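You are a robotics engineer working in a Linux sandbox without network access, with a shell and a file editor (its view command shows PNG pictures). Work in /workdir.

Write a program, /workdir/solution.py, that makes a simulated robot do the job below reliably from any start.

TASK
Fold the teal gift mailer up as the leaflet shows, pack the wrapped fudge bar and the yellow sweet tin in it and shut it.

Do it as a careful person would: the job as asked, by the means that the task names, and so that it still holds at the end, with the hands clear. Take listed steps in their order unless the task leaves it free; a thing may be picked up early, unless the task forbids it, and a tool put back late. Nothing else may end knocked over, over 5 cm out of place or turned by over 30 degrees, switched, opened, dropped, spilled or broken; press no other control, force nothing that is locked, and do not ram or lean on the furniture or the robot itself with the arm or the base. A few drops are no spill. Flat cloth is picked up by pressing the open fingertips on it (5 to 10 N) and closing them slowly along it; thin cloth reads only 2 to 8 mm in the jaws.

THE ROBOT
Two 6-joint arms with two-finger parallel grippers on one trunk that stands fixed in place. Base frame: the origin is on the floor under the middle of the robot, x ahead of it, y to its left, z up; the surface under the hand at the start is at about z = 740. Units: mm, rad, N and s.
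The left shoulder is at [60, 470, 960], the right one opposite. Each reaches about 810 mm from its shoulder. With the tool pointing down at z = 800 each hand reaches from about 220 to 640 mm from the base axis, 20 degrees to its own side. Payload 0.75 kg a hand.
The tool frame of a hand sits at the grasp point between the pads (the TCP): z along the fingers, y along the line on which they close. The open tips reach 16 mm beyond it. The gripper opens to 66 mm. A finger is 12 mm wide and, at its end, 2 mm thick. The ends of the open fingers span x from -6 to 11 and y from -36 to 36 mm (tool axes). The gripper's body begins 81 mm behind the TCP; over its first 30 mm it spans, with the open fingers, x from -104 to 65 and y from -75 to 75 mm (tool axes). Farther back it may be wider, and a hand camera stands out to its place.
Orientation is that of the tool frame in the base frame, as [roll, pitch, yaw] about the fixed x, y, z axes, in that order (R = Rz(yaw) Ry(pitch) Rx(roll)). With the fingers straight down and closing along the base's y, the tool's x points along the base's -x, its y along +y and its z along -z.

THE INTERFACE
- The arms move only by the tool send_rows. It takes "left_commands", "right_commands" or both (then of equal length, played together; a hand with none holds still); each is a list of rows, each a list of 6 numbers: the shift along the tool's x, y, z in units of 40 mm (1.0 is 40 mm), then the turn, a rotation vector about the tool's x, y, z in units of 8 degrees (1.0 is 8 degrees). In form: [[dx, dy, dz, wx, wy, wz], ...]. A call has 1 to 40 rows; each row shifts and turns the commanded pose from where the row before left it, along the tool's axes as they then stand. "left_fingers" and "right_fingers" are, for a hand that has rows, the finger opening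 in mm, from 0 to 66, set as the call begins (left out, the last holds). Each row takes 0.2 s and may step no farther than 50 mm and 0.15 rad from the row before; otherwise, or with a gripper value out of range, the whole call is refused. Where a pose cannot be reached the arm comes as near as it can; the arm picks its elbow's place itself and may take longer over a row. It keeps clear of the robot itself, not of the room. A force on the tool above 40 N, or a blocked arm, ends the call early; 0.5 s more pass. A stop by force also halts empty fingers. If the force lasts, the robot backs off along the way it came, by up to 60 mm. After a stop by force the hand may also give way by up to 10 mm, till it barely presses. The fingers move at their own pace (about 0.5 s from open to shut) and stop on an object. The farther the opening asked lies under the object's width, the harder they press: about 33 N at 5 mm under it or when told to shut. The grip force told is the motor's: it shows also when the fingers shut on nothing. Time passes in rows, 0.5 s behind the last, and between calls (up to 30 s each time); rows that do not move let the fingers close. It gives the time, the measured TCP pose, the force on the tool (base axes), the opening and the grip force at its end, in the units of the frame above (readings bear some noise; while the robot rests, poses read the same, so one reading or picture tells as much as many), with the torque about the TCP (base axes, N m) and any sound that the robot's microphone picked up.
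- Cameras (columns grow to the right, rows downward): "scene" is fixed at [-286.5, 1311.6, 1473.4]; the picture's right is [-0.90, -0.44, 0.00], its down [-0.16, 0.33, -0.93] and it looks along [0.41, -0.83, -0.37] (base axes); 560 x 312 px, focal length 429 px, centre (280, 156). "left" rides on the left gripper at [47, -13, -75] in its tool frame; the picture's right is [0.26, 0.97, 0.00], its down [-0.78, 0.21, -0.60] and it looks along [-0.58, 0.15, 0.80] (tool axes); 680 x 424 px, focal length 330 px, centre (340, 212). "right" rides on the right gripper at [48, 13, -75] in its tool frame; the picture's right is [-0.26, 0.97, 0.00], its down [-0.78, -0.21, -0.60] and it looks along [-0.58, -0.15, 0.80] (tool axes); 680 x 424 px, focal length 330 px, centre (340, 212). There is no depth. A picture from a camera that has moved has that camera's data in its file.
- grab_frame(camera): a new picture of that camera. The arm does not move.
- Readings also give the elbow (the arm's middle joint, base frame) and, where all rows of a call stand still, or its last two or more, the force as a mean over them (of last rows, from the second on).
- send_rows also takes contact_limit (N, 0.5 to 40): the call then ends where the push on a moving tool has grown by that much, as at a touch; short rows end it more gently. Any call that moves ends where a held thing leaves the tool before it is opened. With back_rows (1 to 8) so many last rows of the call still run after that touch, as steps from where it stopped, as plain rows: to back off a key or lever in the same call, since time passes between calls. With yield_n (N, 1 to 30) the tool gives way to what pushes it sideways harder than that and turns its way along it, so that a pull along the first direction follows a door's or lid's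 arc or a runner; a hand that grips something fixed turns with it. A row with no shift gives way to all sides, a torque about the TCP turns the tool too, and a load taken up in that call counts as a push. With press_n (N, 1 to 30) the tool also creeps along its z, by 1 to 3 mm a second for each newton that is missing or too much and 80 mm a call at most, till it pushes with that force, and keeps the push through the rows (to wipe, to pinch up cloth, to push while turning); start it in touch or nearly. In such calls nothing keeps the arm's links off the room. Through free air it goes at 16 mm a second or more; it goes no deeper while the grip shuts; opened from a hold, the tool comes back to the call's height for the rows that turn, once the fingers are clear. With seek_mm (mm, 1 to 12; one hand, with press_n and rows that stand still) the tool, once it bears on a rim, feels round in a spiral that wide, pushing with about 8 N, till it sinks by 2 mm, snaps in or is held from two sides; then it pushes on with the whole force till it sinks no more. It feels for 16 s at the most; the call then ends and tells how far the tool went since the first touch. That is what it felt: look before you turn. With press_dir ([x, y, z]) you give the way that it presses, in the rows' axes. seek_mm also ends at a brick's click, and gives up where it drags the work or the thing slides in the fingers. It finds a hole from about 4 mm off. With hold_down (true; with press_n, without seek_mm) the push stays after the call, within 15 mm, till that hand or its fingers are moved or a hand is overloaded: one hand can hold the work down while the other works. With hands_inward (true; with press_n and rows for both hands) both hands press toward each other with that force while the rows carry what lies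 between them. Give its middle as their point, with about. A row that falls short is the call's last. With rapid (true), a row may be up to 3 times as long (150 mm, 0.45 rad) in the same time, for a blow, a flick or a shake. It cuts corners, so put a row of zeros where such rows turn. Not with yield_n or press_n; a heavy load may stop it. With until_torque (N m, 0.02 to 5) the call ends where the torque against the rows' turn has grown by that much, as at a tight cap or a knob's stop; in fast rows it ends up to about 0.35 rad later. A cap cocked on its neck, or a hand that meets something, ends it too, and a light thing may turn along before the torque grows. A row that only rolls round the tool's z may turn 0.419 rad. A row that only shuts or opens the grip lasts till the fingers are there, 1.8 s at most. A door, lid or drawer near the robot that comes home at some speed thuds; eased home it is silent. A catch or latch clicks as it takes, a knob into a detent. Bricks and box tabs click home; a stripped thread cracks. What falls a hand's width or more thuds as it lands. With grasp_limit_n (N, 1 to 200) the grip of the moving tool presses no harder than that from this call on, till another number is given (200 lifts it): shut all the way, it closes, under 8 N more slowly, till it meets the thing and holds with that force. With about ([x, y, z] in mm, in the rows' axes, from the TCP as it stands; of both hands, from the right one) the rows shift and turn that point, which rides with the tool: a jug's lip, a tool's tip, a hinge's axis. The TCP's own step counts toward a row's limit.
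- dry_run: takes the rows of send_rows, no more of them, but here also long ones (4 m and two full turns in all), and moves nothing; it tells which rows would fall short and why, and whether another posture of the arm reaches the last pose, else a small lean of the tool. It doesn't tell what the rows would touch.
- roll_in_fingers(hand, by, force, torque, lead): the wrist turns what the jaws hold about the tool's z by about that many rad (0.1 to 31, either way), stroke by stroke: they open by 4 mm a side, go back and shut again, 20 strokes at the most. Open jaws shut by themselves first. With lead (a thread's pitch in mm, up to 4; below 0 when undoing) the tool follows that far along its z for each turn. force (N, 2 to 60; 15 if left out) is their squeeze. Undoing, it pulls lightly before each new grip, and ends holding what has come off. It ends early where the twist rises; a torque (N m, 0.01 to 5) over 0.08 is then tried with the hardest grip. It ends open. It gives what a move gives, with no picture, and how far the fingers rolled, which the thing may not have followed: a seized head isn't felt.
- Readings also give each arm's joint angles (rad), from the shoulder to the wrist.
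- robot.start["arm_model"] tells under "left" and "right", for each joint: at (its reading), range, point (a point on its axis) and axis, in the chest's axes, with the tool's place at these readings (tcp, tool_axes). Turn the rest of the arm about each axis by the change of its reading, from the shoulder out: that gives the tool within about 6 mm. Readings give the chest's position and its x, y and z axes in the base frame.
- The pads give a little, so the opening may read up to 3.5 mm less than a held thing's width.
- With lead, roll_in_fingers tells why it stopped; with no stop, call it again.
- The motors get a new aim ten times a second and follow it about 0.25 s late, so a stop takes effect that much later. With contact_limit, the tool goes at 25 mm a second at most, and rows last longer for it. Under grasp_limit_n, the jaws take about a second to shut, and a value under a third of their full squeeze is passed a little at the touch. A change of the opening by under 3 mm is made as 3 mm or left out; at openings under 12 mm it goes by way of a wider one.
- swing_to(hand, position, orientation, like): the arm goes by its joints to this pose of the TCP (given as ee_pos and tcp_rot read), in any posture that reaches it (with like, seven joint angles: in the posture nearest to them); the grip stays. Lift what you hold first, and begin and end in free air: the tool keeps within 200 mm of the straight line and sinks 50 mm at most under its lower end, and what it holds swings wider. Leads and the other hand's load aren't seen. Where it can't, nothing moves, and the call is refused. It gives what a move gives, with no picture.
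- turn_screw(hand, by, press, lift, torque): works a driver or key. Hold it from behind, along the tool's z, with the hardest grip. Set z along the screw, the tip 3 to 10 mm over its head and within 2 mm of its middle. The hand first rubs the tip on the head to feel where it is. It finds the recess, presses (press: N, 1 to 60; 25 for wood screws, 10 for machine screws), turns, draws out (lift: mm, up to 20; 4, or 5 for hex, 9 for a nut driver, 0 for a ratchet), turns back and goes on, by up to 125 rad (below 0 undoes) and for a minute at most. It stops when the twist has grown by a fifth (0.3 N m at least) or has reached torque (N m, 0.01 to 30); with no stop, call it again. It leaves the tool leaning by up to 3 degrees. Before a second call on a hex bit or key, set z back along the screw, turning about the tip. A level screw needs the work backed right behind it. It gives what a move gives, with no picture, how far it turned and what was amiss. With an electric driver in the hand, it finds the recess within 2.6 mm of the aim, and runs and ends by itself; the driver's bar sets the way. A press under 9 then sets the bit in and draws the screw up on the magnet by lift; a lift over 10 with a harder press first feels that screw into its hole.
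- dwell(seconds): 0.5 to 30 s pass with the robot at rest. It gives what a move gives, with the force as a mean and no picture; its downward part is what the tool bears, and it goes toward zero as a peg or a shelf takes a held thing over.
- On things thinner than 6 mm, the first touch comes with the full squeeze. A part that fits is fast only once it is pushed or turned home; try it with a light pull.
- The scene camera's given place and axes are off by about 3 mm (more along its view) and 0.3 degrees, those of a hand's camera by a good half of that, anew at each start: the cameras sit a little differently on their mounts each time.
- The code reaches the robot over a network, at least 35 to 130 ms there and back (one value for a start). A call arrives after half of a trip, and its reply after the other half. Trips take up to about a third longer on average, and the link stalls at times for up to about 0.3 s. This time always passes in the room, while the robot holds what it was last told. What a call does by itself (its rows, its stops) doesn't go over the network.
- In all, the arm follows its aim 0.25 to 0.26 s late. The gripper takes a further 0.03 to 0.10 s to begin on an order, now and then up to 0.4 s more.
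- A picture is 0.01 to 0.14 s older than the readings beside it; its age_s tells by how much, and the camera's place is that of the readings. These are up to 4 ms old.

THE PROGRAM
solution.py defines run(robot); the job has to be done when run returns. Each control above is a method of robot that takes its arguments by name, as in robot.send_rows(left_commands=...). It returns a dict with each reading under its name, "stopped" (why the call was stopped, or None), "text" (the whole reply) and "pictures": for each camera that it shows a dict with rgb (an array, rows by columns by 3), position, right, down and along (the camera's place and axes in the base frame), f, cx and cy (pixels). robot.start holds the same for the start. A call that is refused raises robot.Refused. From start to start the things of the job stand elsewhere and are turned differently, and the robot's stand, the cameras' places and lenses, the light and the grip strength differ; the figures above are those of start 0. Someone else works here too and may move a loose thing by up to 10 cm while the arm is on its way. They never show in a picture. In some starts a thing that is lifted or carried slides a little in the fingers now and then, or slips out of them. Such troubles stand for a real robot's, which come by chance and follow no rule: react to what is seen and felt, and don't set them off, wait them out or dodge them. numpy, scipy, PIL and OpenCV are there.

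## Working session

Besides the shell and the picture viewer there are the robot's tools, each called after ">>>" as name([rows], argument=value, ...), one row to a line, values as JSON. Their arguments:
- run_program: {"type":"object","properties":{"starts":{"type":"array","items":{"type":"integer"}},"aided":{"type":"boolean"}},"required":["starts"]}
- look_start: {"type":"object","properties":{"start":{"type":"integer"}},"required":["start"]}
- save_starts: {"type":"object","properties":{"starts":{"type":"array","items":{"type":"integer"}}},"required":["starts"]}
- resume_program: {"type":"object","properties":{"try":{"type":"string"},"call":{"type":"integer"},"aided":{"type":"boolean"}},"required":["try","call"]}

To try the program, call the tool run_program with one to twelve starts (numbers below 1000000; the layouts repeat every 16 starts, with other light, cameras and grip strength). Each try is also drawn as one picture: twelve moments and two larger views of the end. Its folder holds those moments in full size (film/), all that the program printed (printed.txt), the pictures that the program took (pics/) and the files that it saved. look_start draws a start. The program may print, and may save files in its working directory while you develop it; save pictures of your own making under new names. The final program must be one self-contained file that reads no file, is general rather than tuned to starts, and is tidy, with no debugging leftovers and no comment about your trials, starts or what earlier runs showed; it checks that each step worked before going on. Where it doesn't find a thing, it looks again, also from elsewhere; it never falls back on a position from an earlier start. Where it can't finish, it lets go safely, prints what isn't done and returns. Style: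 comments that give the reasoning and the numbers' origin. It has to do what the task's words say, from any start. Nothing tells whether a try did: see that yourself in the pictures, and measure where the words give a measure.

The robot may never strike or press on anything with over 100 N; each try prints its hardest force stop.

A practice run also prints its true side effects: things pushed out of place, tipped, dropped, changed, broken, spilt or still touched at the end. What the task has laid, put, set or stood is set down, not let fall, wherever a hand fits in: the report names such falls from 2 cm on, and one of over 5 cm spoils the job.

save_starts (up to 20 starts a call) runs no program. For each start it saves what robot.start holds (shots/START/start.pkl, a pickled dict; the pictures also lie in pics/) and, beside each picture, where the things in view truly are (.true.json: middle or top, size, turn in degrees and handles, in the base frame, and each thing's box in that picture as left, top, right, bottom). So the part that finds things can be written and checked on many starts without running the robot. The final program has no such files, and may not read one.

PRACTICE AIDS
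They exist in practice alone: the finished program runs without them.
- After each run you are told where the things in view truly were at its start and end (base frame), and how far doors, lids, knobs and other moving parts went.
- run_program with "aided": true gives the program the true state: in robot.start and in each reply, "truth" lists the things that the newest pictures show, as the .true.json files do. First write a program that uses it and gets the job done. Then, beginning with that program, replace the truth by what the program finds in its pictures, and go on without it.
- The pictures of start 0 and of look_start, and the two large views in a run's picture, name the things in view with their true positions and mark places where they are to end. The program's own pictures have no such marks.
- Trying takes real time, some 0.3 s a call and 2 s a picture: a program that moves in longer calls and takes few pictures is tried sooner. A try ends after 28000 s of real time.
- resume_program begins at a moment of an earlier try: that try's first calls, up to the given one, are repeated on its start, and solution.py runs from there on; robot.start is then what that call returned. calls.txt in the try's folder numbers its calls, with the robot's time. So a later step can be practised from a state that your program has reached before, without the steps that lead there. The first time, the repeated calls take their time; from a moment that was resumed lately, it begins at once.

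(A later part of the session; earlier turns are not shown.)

```bash
cd /workdir; cat src/m_job.py; cat src/h_things.py
```

```text
# ---------------------------------------------------------------- the job
# The places given for the mailer are those where, by the arm model, the working hands reach all their poses.

PACKING = flat(368, 95, -6)


def until(rig, what, actions, hand, expected, good, tries=5):
    """Do a step's actions and look at the outcome with a hand's camera, till the panels' angles are good."""
    for _ in range(tries):
        ended = attempt(rig, *actions)
        if good(inspect(rig, hand, expected, likely=ended)):
            return
    raise Failed(what + " did not work")


def both(name, angle):
    return {(name, side): angle for side in (1, -1)}


def stands_at(box, goal, shift, turn):
    return box.pose.gap(goal)[0] < shift and np.degrees(box.pose.gap(goal)[1]) < turn


def to_site(rig, site, shift, turn):
    """Slide the blank to a site, unless it is within so many mm and degrees of it."""
    left, right = rig.hands
    for _ in range(10):
        yaw, flat_yet = rig.box.pose.yaw(), rig.box.angles["back"] < 15
        if stands_at(rig.box, site, shift, turn if flat_yet else 180):      # turning it takes a hand on the flat lid
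            return
        if rig.box.pose.gap(site)[0] > 45 or not flat_yet:
            attempt(rig, lambda: slide(rig, flat(*site.p[:2], yaw), {right: (30 if flat_yet else -10, 0)}, 15))
        elif yaw < 0:                         # in two goes, so that each hand stays on its own side
            attempt(rig, lambda: slide(rig, flat(412, -55, 30), {left: (0, 150), right: (0, -150)}))
        else:
            attempt(rig, lambda: slide(rig, site, {left: (90, 110), right: (-90, -110)}))
        inspect(rig, right)
    raise Failed("the blank could not be brought to its place")


def hold_at(rig, hand, goal):
    """Hold the mailer by its front wall and carry it to a goal, unless it is held there already."""
    other = rig.other(hand)
    for _ in range(5):
        for holder in rig.hands:
            if holder.holds and not (holder is hand and grips_front(hand, rig.box)):
                drop_front(rig, holder)
        if hand.holds and stands_at(rig.box, goal, 25, 8):
            return
        if not hand.holds:
            inspect(rig, hand)
            attempt(rig, lambda: take_front(rig, hand))
        if hand.holds:
            travel(rig, {other: parked(other)})
            if not attempt(rig, lambda: carry_box(rig, hand, goal)):
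                hand.holds = hand.tip()
            inspect(rig, other)
    raise Failed("the mailer could not be held by its front wall")


def raise_walls(rig):
    """Leaflet step 2, with the lid toward the left hand. A flat panel is first bent, so that a finger gets under it."""
    left, right = rig.hands
    site = flat(412, -46, 76)

    def at_site():
        to_site(rig, site, 32, 10)

    inspect(rig, right)
    to_site(rig, site, 10, 5)
    until(rig, "bending the tuck flap", [at_site, lambda: curl(rig, left, "tuck", 54.3, 32)],
          left, {"tuck": 15}, lambda a: a["tuck"] > 9, tries=7)
    until(rig, "raising the back wall", [at_site, lambda: raise_back(rig)],
          right, {"back": 52, "lid": 1}, lambda a: a["back"] > 35)
    # only at its thumb notch is the front wall narrow enough for the jaws
    until(rig, "bending the front wall",
          [lambda: to_site(rig, flat(404, -60, 76), 27, 10), lambda: curl(rig, right, "front", 52, 27)],
          right, {"front": 12}, lambda a: a["front"] > 7, tries=7)
    until(rig, "creasing the back wall", [at_site, lambda: crease_back(rig)],
          right, {"back": 86, "lid": 1, **both("back ear", -14)}, lambda a: a["back"] > 83.5)
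    until(rig, "raising the front wall", [lambda: to_site(rig, site, 60, 10), lambda: raise_front(rig)],
          right, {"front": 84, **both("front ear", -13)}, lambda a: a["front"] > 75)


def fold_ears(rig):
    """Leaflet step 3. An ear that is in by 72 degrees is pushed the rest of the way by its side wall."""
    for hand, place in (rig.left, flat(405, -20, 0)), (rig.right, flat(411, 92, 0)):
        for wall in ("front", "back"):
            ear = (wall + " ear", hand.side)
            until(rig, "folding the %s %s" % (hand.name, ear[0]),
                  [lambda: hold_at(rig, rig.other(hand), place), lambda: fold_ear(rig, hand, wall)],
                  hand, {ear: 80}, lambda a: a[ear] > 72)
    until(rig, "standing the back wall up", [lambda: stand_back(rig, rig.right)],
          rig.right, {"back": 85, "lid": 1}, lambda a: a["back"] > 77)


def fold_side(rig, hand, raising, rolling):
    """Leaflet steps 4 and 5 for one side, with the mailer at a place for each."""
    holder = rig.other(hand)
    outer, top, inner, *ears = ((name, hand.side) for name in ("outer", "top", "inner", "front ear", "back ear"))
    locked = {outer: 90, top: 87, inner: 93, "front": 89, "back": 89}

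    def lift():
        angles = rig.box.angles
        # If only the top has bent, an ear keeps the side down: the front one, which is brushed in folding the other.
        if angles[outer] < 15 and angles[top] + angles[inner] > 10:
            fold_ear(rig, hand, "front")
        raise_side(rig, hand)

    def lock():
        if rig.box.angles["inner", holder.side] < 45:      # till one side is locked, the back wall creeps outward
            stand_back(rig, hand)
        roll_side(rig, hand)
        lock_side(rig, hand)
        press_top(rig, hand)

    until(rig, "raising the %s wall" % hand.name, [lambda: hold_at(rig, holder, raising), lift],
          hand, {outer: 45, top: 14, inner: 2}, lambda a: a[outer] + (a[top] + a[inner]) / 2 > 43)
    # a wall whose tabs are not in their slots springs open again
    until(rig, "locking the %s wall" % hand.name, [lambda: hold_at(rig, holder, rolling), lock],
          hand, locked, lambda a: a[outer] > 83 and a[top] + a[inner] > 160)
    rig.box = rig.box.folded({**locked, **dict.fromkeys(ears, 89)})       # the ears are out of sight now


def fold_sides(rig):
    fold_side(rig, rig.right, flat(411, 92, 0), flat(390, 0, 0))
    fold_side(rig, rig.left, flat(400, -20, 0), flat(400, -20, 0))


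def pack_things(rig):
    """The lid is bent back out of the hand's way; the tin goes to the back, the bar in front of it."""
    left, right = rig.hands
    until(rig, "opening the lid", [lambda: hold_at(rig, right, PACKING), lambda: open_lid(rig, left)],
          left, {"lid": -27}, lambda a: a["lid"] < -20)
    if right.holds:
        drop_front(rig, right)
    inspect(rig, left)
    # The tin lies to the right and the bar is held left of its middle, so its rear finger comes down beside
    # the tin. The bar is let go 4 mm over the floor, so that nothing presses on it.
    for name, how in ("tin", (4, -24, 20, 1, 0)), ("fudge bar", (-4, 11, -9, 4, 11)):
        for _ in range(6):
            attempt(rig, lambda: pack(rig, name, *how))
            inspect(rig, left)
            if on_floor(rig.box, find_thing(rig, name)):
                break
        else:
            raise Failed("the %s could not be packed" % name)


def shut_lid(rig):
    """Leaflet steps 6 and 7. One hand holds the lid while the other folds a flap of it."""
    left, right = rig.hands

    def in_reach():
        if not stands_at(rig.box, PACKING, 35, 11):
            drop_lid(rig, right)
            hold_at(rig, right, PACKING)
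            drop_front(rig, right)

    def hold_lid(hand):
        if not (hand.holds and grips_card(hand)):
            drop_lid(rig, hand)
            inspect(rig, hand)
            take_lid(rig, hand)
            drop_lid(rig, rig.other(hand))
            inspect(rig, rig.other(hand), {"lid": 2})

    def fold_wings():
        try:
            for hand in rig.hands:
                if rig.box.angles["wing", hand.side] <= 80:
                    hold_lid(rig.other(hand))
                    fold_wing(rig, hand)
                    inspect(rig, hand, {("wing", hand.side): 91})
        finally:
            drop_lid(rig, left)
            drop_lid(rig, right)

    def make_ready():
        """After a miss the lid hangs half shut, and a wing may be bent out."""
        if rig.box.angles["lid"] > 20:
            reopen(rig, left)
            inspect(rig, left, {"lid": 0, **both("wing", 91)})
        in_reach()
        fold_wings()

    until(rig, "folding the tuck flap",
          [in_reach, lambda: hold_lid(right), lambda: pinch_tuck(rig, left, 50), lambda: fold_tuck(rig, left)],
          left, {"tuck": 75}, lambda a: a["tuck"] > 60)
    # from 80 degrees on, the wings' slanted edges guide them in between the side walls
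    until(rig, "folding the wings", [in_reach, fold_wings],
          left, {"lid": -5, **both("wing", 91)}, lambda a: min(a["wing", 1], a["wing", -1]) > 80)
    until(rig, "shutting the lid", [make_ready, lambda: shut(rig, left)],
          left, {"lid": 88, "tuck": 90}, lambda a: a["lid"] > 70)
    # A shut lid shows no outline of its own: the finger feels that it is home, and the picture that it stays down.
    for _ in range(4):
        pressed = attempt(rig, lambda: press_lid(rig, left))
        if inspect(rig, left, {"lid": 91, "tuck": 88})["lid"] > 78 and pressed:
            return
    raise Failed("the lid does not stay shut")


STAGES = [("finding the blank", survey), ("making room", clear_table), ("front and back wall", raise_walls),
          ("ears", fold_ears), ("side walls", fold_sides), ("packing", pack_things), ("shutting the lid", shut_lid)]


def run(robot):
    rig, todo = Rig(robot), list(STAGES)
    try:
        while todo:
            todo[0][1](rig)
            todo.pop(0)
        print("The mailer is folded, packed and shut.")
    except (Failed, robot.Refused) as trouble:
        print("Stopped, as %s. Not done: %s." % (trouble, "; ".join(name for name, _ in todo)))
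        withdraw(rig, rig.hands)
    attempt(rig, lambda: park(rig))


# ---------------------------------------------------------------- the fudge bar and the tin

THICK = 18.0                         # of both
# Width as the jaws read it, and the grip in N; the bar's stays under the 7 N that dents soft food.
THINGS = {"tin": (46, 15), "fudge bar": (36, 4)}


def white_patches(view, mask, floor):
    """Patches of a mask that have a label's size, 57 x 36 mm: contour, pose, and the share of its frame it fills."""
    white = cv2.morphologyEx(ndi.binary_fill_holes(mask).astype("u1"), cv2.MORPH_OPEN, np.ones((5, 5), "u1"))
    for contour in cv2.findContours(white, cv2.RETR_EXTERNAL, cv2.CHAIN_APPROX_NONE)[0]:
        rim = on_plane(rays(cv2.convexHull(contour)[:, 0], view.pic), view.camera, floor + THICK)[:, :2].astype("f4")
        m = cv2.moments(rim)
        if not 1200 < m["m00"] < 2700:
            continue
        x, y = m["m10"] / m["m00"], m["m01"] / m["m00"]
        spread, axes = np.linalg.eigh([[m["mu20"], m["mu11"]], [m["mu11"], m["mu02"]]])
        if 225 < x < 720 and -300 < y < 365 and 1.4 < np.sqrt(spread[1] / spread[0]) < 1.8:      # on the work top
            yaw = (np.degrees(np.arctan2(axes[1, 1], axes[0, 1])) + 90) % 180 - 90
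            yield contour[:, 0], Pose((x, y, floor), rz(yaw)), m["m00"] / np.prod(cv2.minAreaRect(rim)[1])


def find_labels(view, floor):
    """Poses of the things whose white top label is in full view, if they lie at this height."""
    soft = view.soft + 6
    warmth = (soft[..., 0] - soft[..., 2]) / soft.sum(-1)          # the labels are 0.11 under the wood
    table = project(np.mgrid[220:721:5, -300:361:5, TABLE:TABLE + 1].reshape(3, -1).T, view.camera, view.pic)[0]
    table = table[at_pixels(view.clear.astype("u1"), table) > 0]
    if len(table) < 100:
        return {}
    wood = np.median(at_pixels(warmth, table))
    plain = (tealness(view.soft) < 0.12) & (soft.max(-1) > 45) & (view.hidden == 0)
    found, near_hidden = [], cv2.dilate(view.hidden, np.ones((5, 5), "u1"))
    for level in wood + np.linspace(-0.08, -0.005, 7):             # the hand's shadow warms a label by up to 0.08
        for contour, pose, fill in white_patches(view, plain & (warmth < level), floor):
            inside, ends = (project(pose @ [(x, y, THICK) for x in (-a, a) for y in (-11, 11)], view.camera, view.pic)[0]
                            for a in (18, 32))
            label, around = (np.median(at_pixels(warmth, uv)) for uv in (inside, ends))
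            # the tin's label is an oval (0.79 of its frame) on yellow, the bar's fills its frame and lies on tan
            name, low, high = ("tin", 0.18, 1) if fill < 0.87 else ("fudge bar", 0.07, 0.24)
            if low < around - label < high and not at_pixels(near_hidden, np.vstack([ends, contour]), 1).any():
                found.append((abs(level - label - 0.05), name, pose))
    return {name: pose for _, name, pose in sorted(found, key=lambda f: -f[0])}     # the best-suited level counts


def on_floor(box, thing):
    return (np.abs((box.pose.inv() @ thing.p)[:2]) < (WALL, SIDE)).all()


def spot_things(rig, hand):
    """Take a picture and note where the things in it lie, on the table or in the mailer."""
    view = take_view(rig, hand)
    found = find_labels(view, TABLE)
    found.update({name: pose for name, pose in find_labels(view, TABLE + CARD).items() if on_floor(rig.box, pose)})
    rig.things.update(found)
    return found


def find_thing(rig, name):
    """Look where a thing was last seen, then all over the left of the table and into the mailer."""
    hand = rig.left
    spots = [rig.things[name].p] if name in rig.things else []
    spots += [vec(x, y, TABLE) for x, y in ((330, 160), (500, 120), (320, 280), (480, 250), (350, 30), (560, 0), (600, 180))]
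    travel(rig, {rig.right: parked(rig.right)})
    for yaw in (-30, -90):                     # from a second side, as the lid or a finger may hide it
        for spot in spots + [rig.box.pose.p]:
            pose = overlook(hand, spot, 340, yaw)
            if has_room(rig, hand, pose, 15) and attempt(rig, lambda: travel(rig, {hand: pose}, {hand: 66}, rest=3)):
                if name in spot_things(rig, hand):
                    return rig.things[name]
    raise Failed("the %s was not found" % name)


def check_held(hand, name):
    if abs(hand.opening - THINGS[name][0] + 1) > 4:        # the pads give by up to 3.5 mm
        raise Failed("the %s is not in the fingers" % name)


def pick(rig, name, grips):
    """Take a thing by its long sides with the first fingertip pose (in its frame) that the arm reaches; returns it."""
    hand, thing = rig.left, find_thing(rig, name)
    grip = next((g for g in grips if hand.reaches(thing @ g) and hand.reaches((thing @ g).moved(UP * 50))), None)
    if grip is None:
        raise Failed("the %s is out of reach" % name)
    # A last look from close by, with the whole label between the fingers: someone may have moved it meanwhile.
    travel(rig, {hand: thing @ grip @ Pose((25, 0, -80), np.eye(3))}, {hand: 66}, rest=3)
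    again = spot_things(rig, hand).get(name)
    if again is None or np.linalg.norm(again.p - thing.p) > 20 or abs(again.R[:, 0] @ thing.R[:, 1]) > sind(15):
        raise Failed("the %s is no longer where it was" % name)
    # So near, the hand's shadow can cut a corner off the label, so its turn is taken from the first look.
    goal = Pose(again.p, thing.R) @ grip
    rig.place({hand: [backed(goal, 35), goal]}, 60)
    rig.grip({hand: 0}, 14, grasp_limit_n=THINGS[name][1])      # under so light a limit the jaws shut slowly
    check_held(hand, name)
    return grip


def put_aside(rig, name, place):
    """Carry a thing to a place, just high enough to pass over the other one."""
    hand, lift = rig.left, UP * (THICK + 6)
    # Leaning, the hand reaches farther: a lot along the thing, a little across it. The tips stay 5 over the table.
    grip = pick(rig, name, [Pose((0, 0, 5 + abs(along) / 12 + 33 * sind(abs(cross))), rx(cross) @ ry(-along) @ DOWN)
                            for cross in (0, 7, -7, 13, -13) for along in (0, 12, -12, 24, -24, 36, -36, 48, -48)])
    rig.move({hand: [hand.goal().moved(lift), (place @ grip).moved(lift)]}, 120)
    check_held(hand, name)
    rig.move({hand: place @ grip}, 30, rest=1)
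    rig.grip({hand: 66}, 3, grasp_limit_n=200)
    rig.move({hand: hand.goal().moved(UP * 50)}, 100)
    rig.things[name] = place
    if np.linalg.norm(find_thing(rig, name).p - place.p) > 15:
        raise Failed("the %s is not at its place" % name)


def clear_table(rig):
    """The blank needs the middle of the table, so both things go to its near left corner, a finger's room apart."""
    names, places = list(THINGS), [flat(298, y, 0) for y in (328, 258)]
    for _ in range(10):
        for name in names:
            if name not in rig.things:
                find_thing(rig, name)
        name = min(names, key=lambda n: places[0].gap(rig.things[n])[0])       # so that the place is sure to be free
        if attempt(rig, lambda: put_aside(rig, name, places[0])):
            names.remove(name)
            places.pop(0)
        if not names:
            return
    raise Failed("the table could not be cleared")
```

```bash
cd /workdir; cat src/a_base.py src/b_motion.py
```

```text
"""Fold the teal gift mailer, pack the sweet tin and the fudge bar in it, and shut it.

The arms are soft and read some degrees off, so they are first calibrated on the flat blank, whose
outline is known. From then on the mailer is kept as a model of hinged panels. Each step plans its
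moves on that model, fits the model to new pictures, and is done again if a panel is not where the
leaflet wants it. Units are mm, N and degrees; joint angles are in rad.
"""
import re
from contextlib import suppress

import cv2
import numpy as np
from scipy import ndimage as ndi
from scipy.linalg import block_diag
from scipy.optimize import least_squares
from scipy.spatial.transform import Rotation

TABLE = 740.0                        # height of the work top, from the task sheet
UP = np.array([0.0, 0.0, 1.0])
DOWN = np.diag([-1.0, 1.0, -1.0])    # fingers straight down, closing along the base's y
TIP = np.array([3.3, 0.0, 16.0])     # middle of the two fingertip edges in the tool frame
JOINTS = [0, 1, 3, 4, 5, 6]          # the third of the seven readings is a dummy


class Failed(Exception):
    """A step that could not be brought to its end."""


def vec(*a):
    return np.array(a, float)


def unit(v):
    return np.asarray(v, float) / np.linalg.norm(v)


def rot(w):
    """Rotation matrix of a rotation vector."""
    t = np.sqrt(w[0] * w[0] + w[1] * w[1] + w[2] * w[2])
    if t < 1e-12:
        return np.eye(3)
    x, y, z = w[0] / t, w[1] / t, w[2] / t
    k = np.array([[0, -z, y], [z, 0, -x], [-y, x, 0]])
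    return np.eye(3) + np.sin(t) * k + (1 - np.cos(t)) * k @ k


def rotvec(m):
    return Rotation.from_matrix(m).as_rotvec()


def rx(deg):
    return rot((np.radians(deg), 0, 0))


def ry(deg):
    return rot((0, np.radians(deg), 0))


def rz(deg):
    return rot((0, 0, np.radians(deg)))


def sind(deg):
    return np.sin(np.radians(deg))


def cosd(deg):
    return np.cos(np.radians(deg))


def steps(first, last):
    """Angles from first to last, at most 5 degrees apart."""
    return np.linspace(first, last, int(np.ceil(abs(last - first) / 5)) + 1)


class Pose:
    """A rigid frame: origin p and axes R (columns)."""

    def __init__(self, p, R):
        self.p, self.R = np.array(p, float), np.array(R, float)

    def __matmul__(self, other):
        if isinstance(other, Pose):
            return Pose(self.R @ other.p + self.p, self.R @ other.R)
        return np.asarray(other, float) @ self.R.T + self.p

    def inv(self):
        return Pose(-self.R.T @ self.p, self.R.T)

    def moved(self, d):
        return Pose(self.p + d, self.R)

    def about(self, pivot, turn):
        """This pose, turned about the origin of a pivot frame by a rotation given in that frame."""
        return Pose(pivot.p, pivot.R @ turn) @ pivot.inv() @ self

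    def toward(self, other, u):
        return Pose(self.p + (other.p - self.p) * u, self.R @ rot(rotvec(self.R.T @ other.R) * u))

    def gap(self, other):
        """Distance in mm and angle in rad to another pose."""
        return np.linalg.norm(other.p - self.p), np.linalg.norm(rotvec(self.R.T @ other.R))

    def yaw(self):
        return np.degrees(np.arctan2(self.R[1, 0], self.R[0, 0]))


def flat(x, y, yaw):
    """A frame that lies on the work top."""
    return Pose((x, y, TABLE), rz(yaw))


def backed(pose, distance):
    """A tool pose drawn back along its fingers."""
    return pose.moved(-pose.R[:, 2] * distance)


class Chain:
    """Kinematics of one arm, from robot.start["arm_model"]."""

    def __init__(self, start, name):
        m = start["arm_model"][name]
        chest = Pose(start["chest position"], np.array(start["chest axes"]).T)
        self.at = np.array(m["at"])[JOINTS]
        self.range = np.array(m["range"])[JOINTS]
        self.point = chest @ np.array(m["point"])[JOINTS]
        self.axis = np.array([unit(chest.R @ a) for a in np.array(m["axis"])[JOINTS]])
        axes = Rotation.from_matrix(np.array(m["tool_axes"]).T).as_matrix()
        self.tool = chest @ Pose(m["tcp"], axes)

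    def links(self, q):
        """Tool pose, and a point on and the direction of each joint's axis."""
        R, t, points, axes = np.eye(3), np.zeros(3), [], []
        for point, axis, turn in zip(self.point, self.axis, q - self.at):
            points.append(R @ point + t)
            axes.append(R @ axis)
            step = rot(axis * turn)
            t = R @ (point - step @ point) + t
            R = R @ step
        return Pose(t, R) @ self.tool, np.array(points), np.array(axes)

    def fk(self, q):
        return self.links(q)[0]

    def ik(self, goal, q):
        """Joint angles nearest to q for a tool pose, and the error left (mm; a radian counts as 200)."""
        q = np.array(q, float)
        for _ in range(40):
            tool, points, axes = self.links(q)
            err = np.r_[goal.p - tool.p, 200 * rotvec(goal.R @ tool.R.T)]
            if np.linalg.norm(err) < 0.05:
                break
            jac = np.vstack([np.cross(axes, tool.p - points).T, 200 * axes.T])
            step = np.linalg.solve(jac.T @ jac + 25 * np.eye(6), jac.T @ err)
            q = np.clip(q + step * min(1, 0.3 / np.abs(step).max()), *self.range.T)
        return q, np.linalg.norm(err)

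    def gravity(self, q):
        """Rough gravity torque at each joint (N m); link masses typical of such an arm."""
        tool, pts, axes = self.links(q)
        mass = vec(0.8, 0.35, 0.4, 0.2, 0.7)
        middle = np.vstack([(pts[1:5] + pts[2:6]) / 2, tool @ (-8, 0, -95)])
        out = np.zeros(6)
        for j in range(1, 6):
            lever = (mass[j - 1:, None] * (middle[j - 1:] - pts[j])).sum(0) / 1000
            out[j] = np.cross(lever, -9.81 * UP) @ axes[j]
        return out


# ---------------------------------------------------------------- moving the arms

STIFFNESS = vec(90, 265, 240, 40, 95, 20)     # N m/rad of each joint: reported torque over its lag


class Hand:
    """One arm: its calibration, its commanded pose and its soft joints.

    All poses outside this class are true poses of the fingertips' middle (TIP).
    """

    def __init__(self, start, name):
        self.name, self.side = name, 1 if name == "left" else -1
        self.chain = Chain(start, name)
        self.zero = np.zeros(6)              # true joint angle minus its reading
        self.shift = np.zeros(3)             # error of the arm's foot
        # the joints' range less a margin, and off the stretched elbow and the straight wrist
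        low, high = self.chain.range.T
        self.easy = np.maximum(low + 0.1, vec(-9, -9, 0.6, -9, 0.35, -9)), high - 0.1
        self.q = self.chain.at.copy()
        self.read(start)
        self.command = self.reading
        pic = start["pictures"][name]
        self.lens = dict(f=pic["f"], cx=pic["cx"], cy=pic["cy"], size=pic["rgb"].shape[:2])
        self.mount0 = self.reading.inv() @ camera_pose(pic)
        self.mount = self.mount0             # camera in the tool frame
        # A joint rests short of its command by sag + friction, both growing with its
        # load (rad, and rad per N m): typical lags in free air, refined in learn().
        self.sag, self.sag_load = np.zeros(6), vec(0, -2.3, -3.0, -8.0, -4.0, 0) / 1000
        self.friction = vec(5.0, 3.0, 2.0, 3.0, 2.0, 5.0) / 1000
        self.friction_load = vec(0, 1.2, 1.4, 0, 0, 0) / 1000
        self.way = np.zeros(6)               # the side of its friction each joint stands on
        self.aim = self.q.copy()             # the joint readings last aimed at
        self.sent = []                       # command and aim after each row of the last call
        self.holds = None                    # its unloaded pose while it grips the mailer

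    def read(self, reply):
        n = self.name
        axes = Rotation.from_euler("xyz", reply[n + "_tcp_rot"]).as_matrix()
        self.reading = Pose(reply[n + "_ee_pos"], axes)
        self.q = self.chain.ik(self.reading, np.array(reply[n + "_joint angles"])[JOINTS])[0]
        self.opening, self.grip_force = reply[n + "_opening"], reply[n + "_grip_force"]
        self.force = np.array(reply[n + "_ft_force"])

    def tool(self, q=None):
        return self.chain.fk((self.q if q is None else q) + self.zero).moved(self.shift)

    def tip(self, q=None):
        tool = self.tool(q)
        return Pose(tool @ TIP, tool.R)

    def goal(self):
        return self.tip(self.aim)

    def camera(self, q=None):
        return self.tool(q) @ self.mount

    def joints_for(self, tip, near):
        q, err = self.chain.ik(Pose(tip @ -TIP - self.shift, tip.R), near + self.zero)
        return q - self.zero, err

    def solve(self, tip):
        """Joint readings for a pose, in the usual posture: elbow up, wrist bent downward."""
        wrist = tip @ (0, 0, -216) - self.chain.point[1]       # the arm model's wrist lies 200 behind the TCP
        waist = -self.side * np.arctan2(wrist[1], wrist[0])
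        seed = vec(waist, 0.4, 1.2, 0, 1.5, 0)
        start = self.chain.fk(seed)
        roll = (start.R.T @ tip.R)[:2, 0]
        seed[5] = np.arctan2(roll[1], roll[0]) * np.sign(start.R[:, 2] @ self.chain.links(seed)[2][5])
        q, err = self.joints_for(tip, seed)
        if abs(q[5]) > 2.8:                  # at the end of the roll: the other way round
            q, err = min((q, err), self.joints_for(tip, q * (1, 1, 1, 1, 1, -1)), key=lambda found: found[1])
        return q, err

    def reaches(self, tip):
        q, err = self.solve(tip)
        return err < 0.5 and (self.easy[0] < q).all() and (q < self.easy[1]).all()

    def loaded(self, tip, force, point=None):
        """Where to send the fingertips so that, held up at tip, they push with this force (at a point)."""
        q = self.joints_for(tip, self.aim)[0]
        _, points, axes = self.chain.links(q + self.zero)
        levers = ((tip.p if point is None else point) - self.shift - points) / 1000
        return self.tip(q + np.cross(axes, levers) @ force / STIFFNESS)

    def lag(self, q):
        """How far each joint's command has to lead it: for its sag, and either way for its friction."""
        load = self.chain.gravity(q)
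        return self.sag + self.sag_load * load, self.friction + self.friction_load * np.abs(load)

    def joint_path(self, path):
        qs = [self.aim]
        for pose in path:
            q, err = self.joints_for(pose, qs[-1])
            if err > 3:
                raise Failed("the %s hand cannot reach %s" % (self.name, np.round(pose.p)))
            qs.append(q)
        return qs[1:]

    def rows(self, qs):
        """Rows that take the arm through a list of joint readings, leading each joint by its lag."""
        rows, self.sent = [], []
        for q in qs:
            # the lead changes sides over 2 mrad of travel, so that a resting joint is not shaken
            self.way = np.clip(self.way + (q - self.aim) / 0.001, -1, 1)
            sag, friction = self.lag(q)
            step = self.command.inv() @ self.chain.fk(q + sag + self.way * friction)
            turn = rotvec(step.R)
            # a row may step 50 mm and 0.15 rad, in units of 40 mm and 8 degrees
            scale = min(1, 48 / max(np.linalg.norm(step.p), 1e-6), 0.145 / max(np.linalg.norm(turn), 1e-6))
            rows.append([float(v) for v in np.r_[step.p / 40, turn / np.radians(8)] * scale])
            self.command, self.aim = self.command @ Pose(step.p * scale, rot(turn * scale)), q
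            self.sent.append((self.command, q))
        return rows

    def learn(self):
        """After a move through free air, the part of a joint's lag that friction cannot explain is sag."""
        if np.abs(self.aim - self.q).max() < 0.15 and np.linalg.norm(self.force) < 18:     # friction reads up to 15 N
            friction = self.lag(self.q)[1]
            lead = self.way * friction + np.clip(self.aim - self.q, -0.02, 0.02)
            self.way = np.clip(lead / friction, -1, 1)
            self.sag += 0.7 * (lead - self.way * friction)

    def error(self):
        return self.tip().p - self.goal().p


def camera_pose(pic):
    axes = np.array([pic["right"], pic["down"], pic["along"]]).T
    return Pose(pic["position"], Rotation.from_matrix(axes).as_matrix())


def efforts(hand, keys):
    """Running length of a list of key poses, in mm; a radian of the tool or of a joint counts as 250."""
    q, out = hand.aim, [0.0]
    for a, b in zip(keys, keys[1:]):
        new = hand.joints_for(b, q)[0]
        shift, turn = a.gap(b)
        out.append(out[-1] + max(shift, 250 * turn, 250 * np.abs(new - q).max(), 1e-3))
        q = new
    return np.array(out)


def sample(keys, effort, count):
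    """count poses along a list of key poses, evenly spaced in effort, without the first."""
    out = []
    for e in np.linspace(0, effort[-1], count + 1)[1:]:
        i = min(np.searchsorted(effort, e), len(keys) - 1)
        out.append(keys[i - 1].toward(keys[i], (e - effort[i - 1]) / (effort[i] - effort[i - 1])))
    return out


class Rig:
    """Both arms and the cameras."""

    def __init__(self, robot):
        self.robot = robot
        self.left, self.right = Hand(robot.start, "left"), Hand(robot.start, "right")
        self.hands = (self.left, self.right)
        self.clicks = 0                      # heard so far
        self.box = None                      # the mailer, as last seen or folded
        self.things = {}                     # where the fudge bar and the tin were last seen

    def other(self, hand):
        return self.left if hand is self.right else self.right

    def take(self, reply):
        self.clicks += reply["text"].count("click")
        for hand in self.hands:
            hand.read(reply)
        return reply

    def move(self, paths, speed=150, fingers=None, free=False, rest=0, **options):
        """Take hands along their key poses ({hand: [pose, ...]}), together, at speed mm/s.

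        With free, the hands touch nothing, so what they lag by is learned as sag. rest adds so many still rows.
        """
        keys = {h: [h.goal()] + ([p] if isinstance(p, Pose) else list(p)) for h, p in paths.items()}
        effort = {h: efforts(h, ks) for h, ks in keys.items()}
        count = int(np.ceil(max(e[-1] for e in effort.values()) / (0.2 * speed)))      # a row takes 0.2 s
        poses = {h: sample(ks, effort[h], count) + [ks[-1]] * rest for h, ks in keys.items()}
        todo, slips = count + rest, 0
        while todo > 0:
            joints = {h: h.joint_path(p[-todo:][:40]) for h, p in poses.items()}      # 40 rows fit in a call
            args = {h.name + "_commands": h.rows(qs) for h, qs in joints.items()}
            args.update({h.name + "_fingers": float(w) for h, w in (fingers or {}).items()})
            reply = self.take(self.robot.send_rows(**args, **options))
            stop, short = reply["stopped"], re.search(r"(\w+) hand out of reach.*?row (\d+)", reply["text"])
            if short and not stop:
                # That row was the call's last, and the hand's command is where it got to.
                for hand in poses:
                    hand.command, hand.aim = hand.sent[int(short[2]) - 1]
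                    if hand.name == short[1]:
                        hand.command, hand.aim = hand.chain.fk(hand.q + hand.lag(hand.q)[0]), hand.q.copy()
                raise Failed("the %s hand fell short" % short[1])
            if not stop:
                todo -= 40
                continue
            # After any stop the robot takes the measured poses of both hands as their commands.
            for hand in self.hands:
                poses.setdefault(hand, [hand.goal()] * todo)
                hand.command, hand.aim, hand.way = hand.reading, hand.q.copy(), np.zeros(6)
            # Card that slides out of half-shut jaws is no reason to halt; callers check what they carry.
            slips += 1
            if "left the tool" not in stop or slips > 3:
                raise Failed("the move was stopped by a force")
            todo = max(todo - int(re.search(r"\d+", stop).group()) + 1, 1)
        for hand in paths if free else ():
            hand.learn()

    def place(self, paths, speed=150, fingers=None, within=1.2):
        """Move through free air and end within so many mm of the goal."""
        sag = {h: h.sag.copy() for h in paths}
        self.move(paths, speed, fingers, free=True, rest=1)
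        for _ in range(3):
            off = {h: np.linalg.norm(h.error()) for h in paths if np.linalg.norm(h.error()) > within}
            if not off:
                break
            goals = {h: h.goal() for h in off}
            for hand in off:
                hand.aim = hand.q.copy()
            self.move(goals, 40, free=True)
            # a hand that gets no nearer is not sagging: it is held up by something
            if any(np.linalg.norm(h.error()) > max(7, 0.7 * off[h]) for h in off):
                for hand in paths:
                    hand.sag = sag[hand]
                raise Failed("a hand was held up on its way")

    def grip(self, fingers, rows, **options):
        self.move({h: h.goal() for h in fingers}, fingers=fingers, rest=rows - 1, **options)

    def dwell(self, seconds):
        self.take(self.robot.dwell(seconds=seconds))

    def look(self, hand):
        """A picture from a hand's camera, with the joint readings it was taken at."""
        pic = dict(self.robot.grab_frame(camera=hand.name)["pictures"][hand.name])
        reading = camera_pose(pic) @ hand.mount0.inv()
        pic.update(hand.lens, hand=hand, q=hand.chain.ik(reading, hand.q)[0], opening=hand.opening)
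        return pic
```

```bash
cd /workdir; ls runs/087_start211 runs/087_start211/film | head -50; grep -an "" runs/087_start211/log.txt | sed -n '/opening the lid/,$p' | cut -c1-220 | head -120
```

```text
runs/087_start211:
calls.txt
film
film.png
log.pkl
log.txt
pics
printed.txt
sights.pkl
solution.py
states.pkl

runs/087_start211/film:
00_0s.png
01_44s.png
02_95s.png
03_139s.png
04_197s.png
05_277s.png
06_384s.png
07_548s.png
08_758s.png
09_886s.png
10_1046s.png
11_1181s.png
272:== opening the lid
273:348 carry_box:3 o2.0 r[-82  85  32] e[ 8 -4  0] | BW 89 | 370,93,-5 tilt 1
274:350 seen 1 0.000 x 377(-1) y 89(-2) yaw -6(+0) lFE 85(-4) rI 93(+5)
275:352 open_lid:7 o49.8 l[ 53  60 144] e[-1 -2  2] |  | 370,94,-5 tilt 1
276:353 open_lid:8 o10.1 l[129  59  98] e[ 2 -3  3] | BW 86 LID -54 | 371,94,-6
277:354 open_lid:9 o50.1 l[117 144 145] e[3 0 0] | BW 89 | 371,95,-5
278:355 attempt.travel:4 l[ 39 171 224] e[3 1 1] | LID -25 | 370,95,-5
279:356 seen 1 0.001 x 377(-1) y 96(+3) yaw -6(+0) LID -28(-3) lFE 84(-5) rI 93(+5)
280:mark opening the lid 356
281:357 drop_front:1 o2.0 r[-53 -36  32] e[ 8 -1  0] |  | 370,95,-5
282:358 drop_front:2 o30.0 r[-53 -37  31] e[ 8 -2 -1] |  | 370,95,-5
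283:359 drop_front:4 o30.0 r[-63 -70  73] e[ -1  -3 -10] |  | 367,90,-5
284:362 seen 1 0.000 x 374(-1) y 92(+4) yaw -5(+0) lFE 84(-6)
285:364 spot fudge bar [297. 328.] 0 [-3.8 -0.9] 0
286:364 spot tin [302. 267.] -1 [-3.5 -0.3] 0
287:366 spot tin [300. 267.] -1 [-5.2  0.2] 0
288:367 pick.place:13 l[-89 168   7] e[ 0 -1  1] |  | 367,90,-5
289:368 pick:14 o45.4 l[-87 168   6] e[ 1 -1  0] |  | 367,90,-5
290:369 pack:10 o45.4 l[ 16 -25  94] e[ 2 -1  1] |  | 367,90,-5
291:370 pack.place:12 o45.4 l[ 26 -24  85] e[2 0 1] |  | 367,90,-5
292:371 pack.place:12 o45.4 l[ 25 -26  83] e[ 1 -2  0] |  | 367,90,-5
293:372 pack.place:12 o45.4 l[ 23 -24  82] e[ 0  0 -1] |  | 367,90,-5
294:373 pack.place:12 o45.4 l[ 23 -22  82] e[-1  2 -2] |  | 367,90,-5
295:374 pack:14 o45.4 l[ 25 -24  19] e[1 0 2] |  | 367,90,-5
296:375 pack:17 o54.3 l[ 22 -26  19] e[ 1 -2  2] |  | 368,90,-5
297:376 pack:18 o54.3 l[  7 -24 120] e[1 0 2] |  | 368,90,-5
298:      bar [-93. 230.   9.] 5 0
299:      tin [ 28. -23.  12.] -91 0
300:378 seen 1 0.000 x 373(-2) y 90(+2) yaw -5(+0) lFE 84(-6)
301:380 spot tin [398.  66.] 85 [-1.3  0.1] 0
302:382 spot fudge bar [295. 329.] 0 [-5.4 -0.1] 0
303:384 spot fudge bar [294. 329.] 0 [-6.5 -0.4] -1
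304:385 pick.place:13 l[-110  230    5] e[ 0  0 -1] |  | 368,90,-5
305:386 pick:14 o35.8 l[-112  232    4] e[-2  1 -2] |  | 368,90,-5
306:387 pack:10 o35.8 l[-30  26  91] e[ 1  4 -1] |  | 368,90,-5
307:388 pack.place:12 o35.8 l[-19  25  82] e[2 3 1] |  | 368,90,-5
308:389 pack.place:12 o35.8 l[-19  23  82] e[2 1 0] |  | 368,90,-5
309:390 pack.place:12 o35.8 l[-21  21  82] e[ 0 -1  0] |  | 368,90,-5
310:391 pack.place:12 o35.8 l[-20  21  82] e[ 0 -1  0] |  | 368,90,-5
311:392 pack:14 o35.8 l[-20  22  14] e[ 0  0 -1] |  | 368,90,-5
312:393 pack:17 o44.0 l[-18  21  16] e[ 0 -1  0] |  | 366,91,-4
313:394 pack:18 o44.0 l[-32  23 116] e[2 1 0] |  | 366,91,-4
314:      bar [-18.   8.  12.] -91 0
315:      tin [ 27. -20.  12.] -91 0
316:396 seen 1 0.000 x 371(-2) y 90(+2) yaw -5(+0) lFE 84(-6)
317:398 spot tin [397.  66.] 84 [-1.7 -1.1] 0
318:398 spot fudge bar [353.  99.] 85 [-2.1 -0.6] 1
319:mark 6 398
320:== folding the tuck flap
321:401 seen 1 0.000 x 375(+1) y 87(-1) yaw -6(-1) rI 93(+5)
322:403 take_lid.place:5 r[ 75 -50 112] e[-1  2 -2] |  | 366,91,-4
323:404 take_lid.place:5 r[ 75 -50 112] e[-1  1 -3] |  | 366,91,-4
324:405 take_lid.place:5 r[ 76 -52 113] e[ 0  0 -1] |  | 366,91,-4
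325:406 take_lid.pinch:6 o2.0 r[ 76 -53 111] e[ 0 -1 -3] |  | 365,91,-5
326:407 take_lid:7 o2.0 r[ 49 -52 121] e[2 0 1] | BW 90 LID 1 | 369,92,-6 tilt 3
327:409 seen 1 0.000 x 374(-0) y 90(-1) yaw -6(-1) LID 1(+0) rI 93(+5)
328:411 pinch_tuck.place:2 o49.8 l[ 38  49 199] e[-1 -3 -2] |  | 369,93,-6 tilt 3
329:412 pinch_tuck.place:2 o49.8 l[ 38  51 198] e[-1 -1 -2] |  | 369,93,-6 tilt 3
330:413 pinch_tuck.place:2 o49.8 l[ 39  51 200] e[ 0 -1  0] |  | 369,93,-6 tilt 3
331:414 pinch_tuck.pinch:3 o1.7 l[ 38  51 200] e[-1 -1  0] | TF 9 | 371,93,-6 tilt 3
332:415 fold_tuck:5 o1.7 l[ 27  50 139] e[-1 -2  4] | LID 3 TF 141 lW -16 | 372,91,-7 tilt 2
333:416 fold_tuck:6 o1.7 l[ 12  50 170] e[ 0 -2  2] | LID 2 TF 81 lW -3 | 371,91,-6 tilt 3
334:417 fold_tuck:7 o29.7 l[ -7 145 170] e[2 0 0] | TF 73 | 371,91,-6 tilt 3
335:419 seen 1 0.000 x 374(-1) y 92(+2) yaw -7(-1) TF 73(+0) rI 93(+5)
336:mark folding the tuck flap 419
337:== folding the wings
338:421 fold_wing.place:4 l[102 109 125] e[-1 -4  0] | LID -0 | 372,92,-6 tilt 4
339:422 fold_wing.place:4 l[102 110 122] e[-1 -2 -3] |  | 372,93,-6 tilt 4
340:423 fold_wing.place:4 l[103 113 122] e[-1  0 -2] |  | 372,93,-6 tilt 4
341:424 fold_wing.place:4 l[103 113 125] e[0 0 0] |  | 371,93,-6 tilt 4
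342:425 fold_wing:9 l[ 72 113 124] e[3 1 2] | lW 12 | 368,94,-5 tilt 4
343:426 fold_wing:9 l[ 59 111 123] e[5 4 4] | lW 21 | 365,94,-4 tilt 4
344:427 fold_wing:9 l[ 49 103 120] e[6 9 4] | lW 42 | 364,93,-3 tilt 4
345:428 fold_wing:9 l[ 43  83 118] e[6 6 3] | lW 83 | 364,92,-4 tilt 3
346:429 fold_wing:9 l[ 40  72 118] e[4 8 2] | lW 106 | 364,92,-4 tilt 3
347:430 fold_wing:9 l[ 46  48 119] e[0 2 1] | lW 138 | 367,93,-5 tilt 4
348:431 fold_wing:10 o5.9 l[ 43  47 120] e[-4 -4  0] | lW 172 | 371,94,-6 tilt 5
349:432 fold_wing:11 l[ 47  53 122] e[0 2 2] | lW 131 | 371,94,-6 tilt 5
350:433 fold_wing:12 l[ 48 145 121] e[1 0 1] | lW 92 | 371,94,-6 tilt 5
351:435 seen 1 0.005 x 378(+5) y 91(-0) yaw -6(-1) lW 86(-6) rI 93(+5)
352:437 seen 1 0.003 x 378(+4) y 92(+0) yaw -7(-1) lW 85(-7) rI 93(+5)
353:439 pinch_tuck.place:2 o19.6 l[ 23  53 178] e[2 1 2] | lW 106 | 372,93,-6 tilt 5
354:440 pinch_tuck.place:2 o19.3 l[ 24  53 178] e[2 1 1] |  | 372,93,-6 tilt 4
355:441 pinch_tuck.place:2 o19.3 l[ 24  53 178] e[2 1 1] |  | 372,93,-6 tilt 4
356:442 pinch_tuck.place:2 o19.6 l[ 21  52 177] e[0 0 0] | lW 105 | 372,93,-6 tilt 4
357:443 pinch_tuck.pinch:3 o1.7 l[ 21  51 177] e[-1 -1  0] | TF 67 lW 92 | 372,93,-6 tilt 5
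358:444 drop_lid:4 o19.9 r[ 44 -56 125] e[0 0 5] |  | 372,93,-6 tilt 5
359:445 drop_lid:5 o19.9 r[  45 -148  146] e[ 2 -1  1] |  | 372,93,-6 tilt 5
360:447 seen 1 0.056 x 378(+4) y 92(+1) yaw -6(+1) LID 3(+4) TF 72(+6) lFE 83(-7) lW 85(-7)
361:449 seen 2 0.022 x 378(+4) y 92(+1) yaw -7(+1) LID -2(-1) TF 72(+5) lFE 82(-7) lW 84(-8)
362:451 fold_wing.place:4 r[ 102 -113  122] e[-1  0 -1] | LID -2 | 371,93,-6 tilt 5
363:452 fold_wing:9 r[  75 -114  121] e[ 6 -2  0] | LID -4 TF 69 rW 9 | 364,94,-7 tilt 5
364:453 fold_wing:9 r[  58 -108  120] e[ 8 -3  0] | LID -7 TF 74 rW 25 | 355,96,-7 tilt 4
365:454 fold_wing:9 r[  52 -101  119] e[13 -7 -1] | LID -12 TF 79 rW 29 | 344,102,-8 tilt 3
366:455 fold_wing:9 r[ 43 -87 120] e[13 -8 -1] | rW 73 | 343,102,-8 tilt 4
367:456 fold_wing:9 r[ 35 -67 119] e[ 7 -5 -1] | rW 120 | 344,102,-8 tilt 4
368:457 fold_wing:9 r[ 40 -50 120] e[-2 -1 -1] | LID -9 TF 75 rW 140 | 354,97,-7 tilt 5
369:458 fold_wing:10 o6.2 r[ 38 -48 118] e[-8  3 -2] | LID -4 TF 69 rW 172 | 367,93,-7 tilt 5
370:459 fold_wing:11 r[ 44 -51 118] e[-3  1 -2] | rW 138 | 367,93,-7 tilt 5
371:460 fold_wing:12 r[  44 -143  119] e[-2  2 -1] | rW 91 | 367,93,-7 tilt 5
372:462 seen 1 0.000 x 372(+3) y 87(-4) yaw -7(+1) FW 83(-7) lO 85(-4) lFE 82(-7) lW 84(-7) rW 91(-0)
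373:463 drop_lid:4 o19.9 l[ 24  56 179] e[-2 -2  2] | FW 90 LID -7 | 367,93,-7
374:464 drop_lid:5 o19.9 l[  7 149 182] e[ 0 -2 -1] |  | 367,93,-7
375:467 seen 1 0.000 x 373(-1) y 89(-1) yaw -8(-0) FW 85(-4) LID -9(-1) TF 75(+6) lFE 82(-7) lW 89(-2) rI 93(+5) rW 91(+0)
376:mark folding the wings 467
377:== shutting the lid
378:469 pin_side.place:11 o17.9 r[   0 -101   60] e[ 0 -1 -2] |  | 367,93,-7
379:470 pin_side.place:11 o17.9 r[   0 -100   61] e[ 0  0 -1] |  | 367,93,-7
380:471 pin_side.place:11 o17.9 r[   0 -100   61] e[ 0  0 -1] |  | 367,93,-7
381:472 pin_side:12 o21.3 r[ -1 -82  54] e[11 17 39] |  | 368,97,-7
382:474 shut.place:28 l[ 57 -27 166] e[ 0 -2  1] | rT 95 rI 86 | 367,97,-7
383:475 shut.place:28 l[ 57 -27 166] e[ 0 -2  0] |  | 367,97,-7
384:476 shut:29 l[ -9 -23 131] e[2 2 3] | LID 28 TF 76 | 367,97,-7
385:477 shut:31 o38.4 l[ -3 -25 119] e[-2  0  2] | LID 33 TF 116 | 367,97,-7
386:478 shut:34 o38.9 l[-17 -26  99] e[-1 -1  3] | LID 49 TF 118 | 367,97,-7
387:479 shut:34 o38.6 l[-21 -26  90] e[-1 -1  4] | LID 57 | 367,97,-7
388:480 shut:34 o38.9 l[-25 -27  80] e[-4 -2  2] | LID 69 TF 112 | 367,97,-7
389:481 shut:34 o38.9 l[-26 -27  75] e[-5 -2  2] | LID 75 TF 110 | 367,97,-7
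390:482 shut:38 o48.2 l[-27 -25  80] e[3 0 2] | LID 73 TF 102 | 367,97,-7
391:483 shut:38 o56.3 l[-33 -22  77] e[5 3 2] | LID 77 TF 100 | 367,97,-7
```

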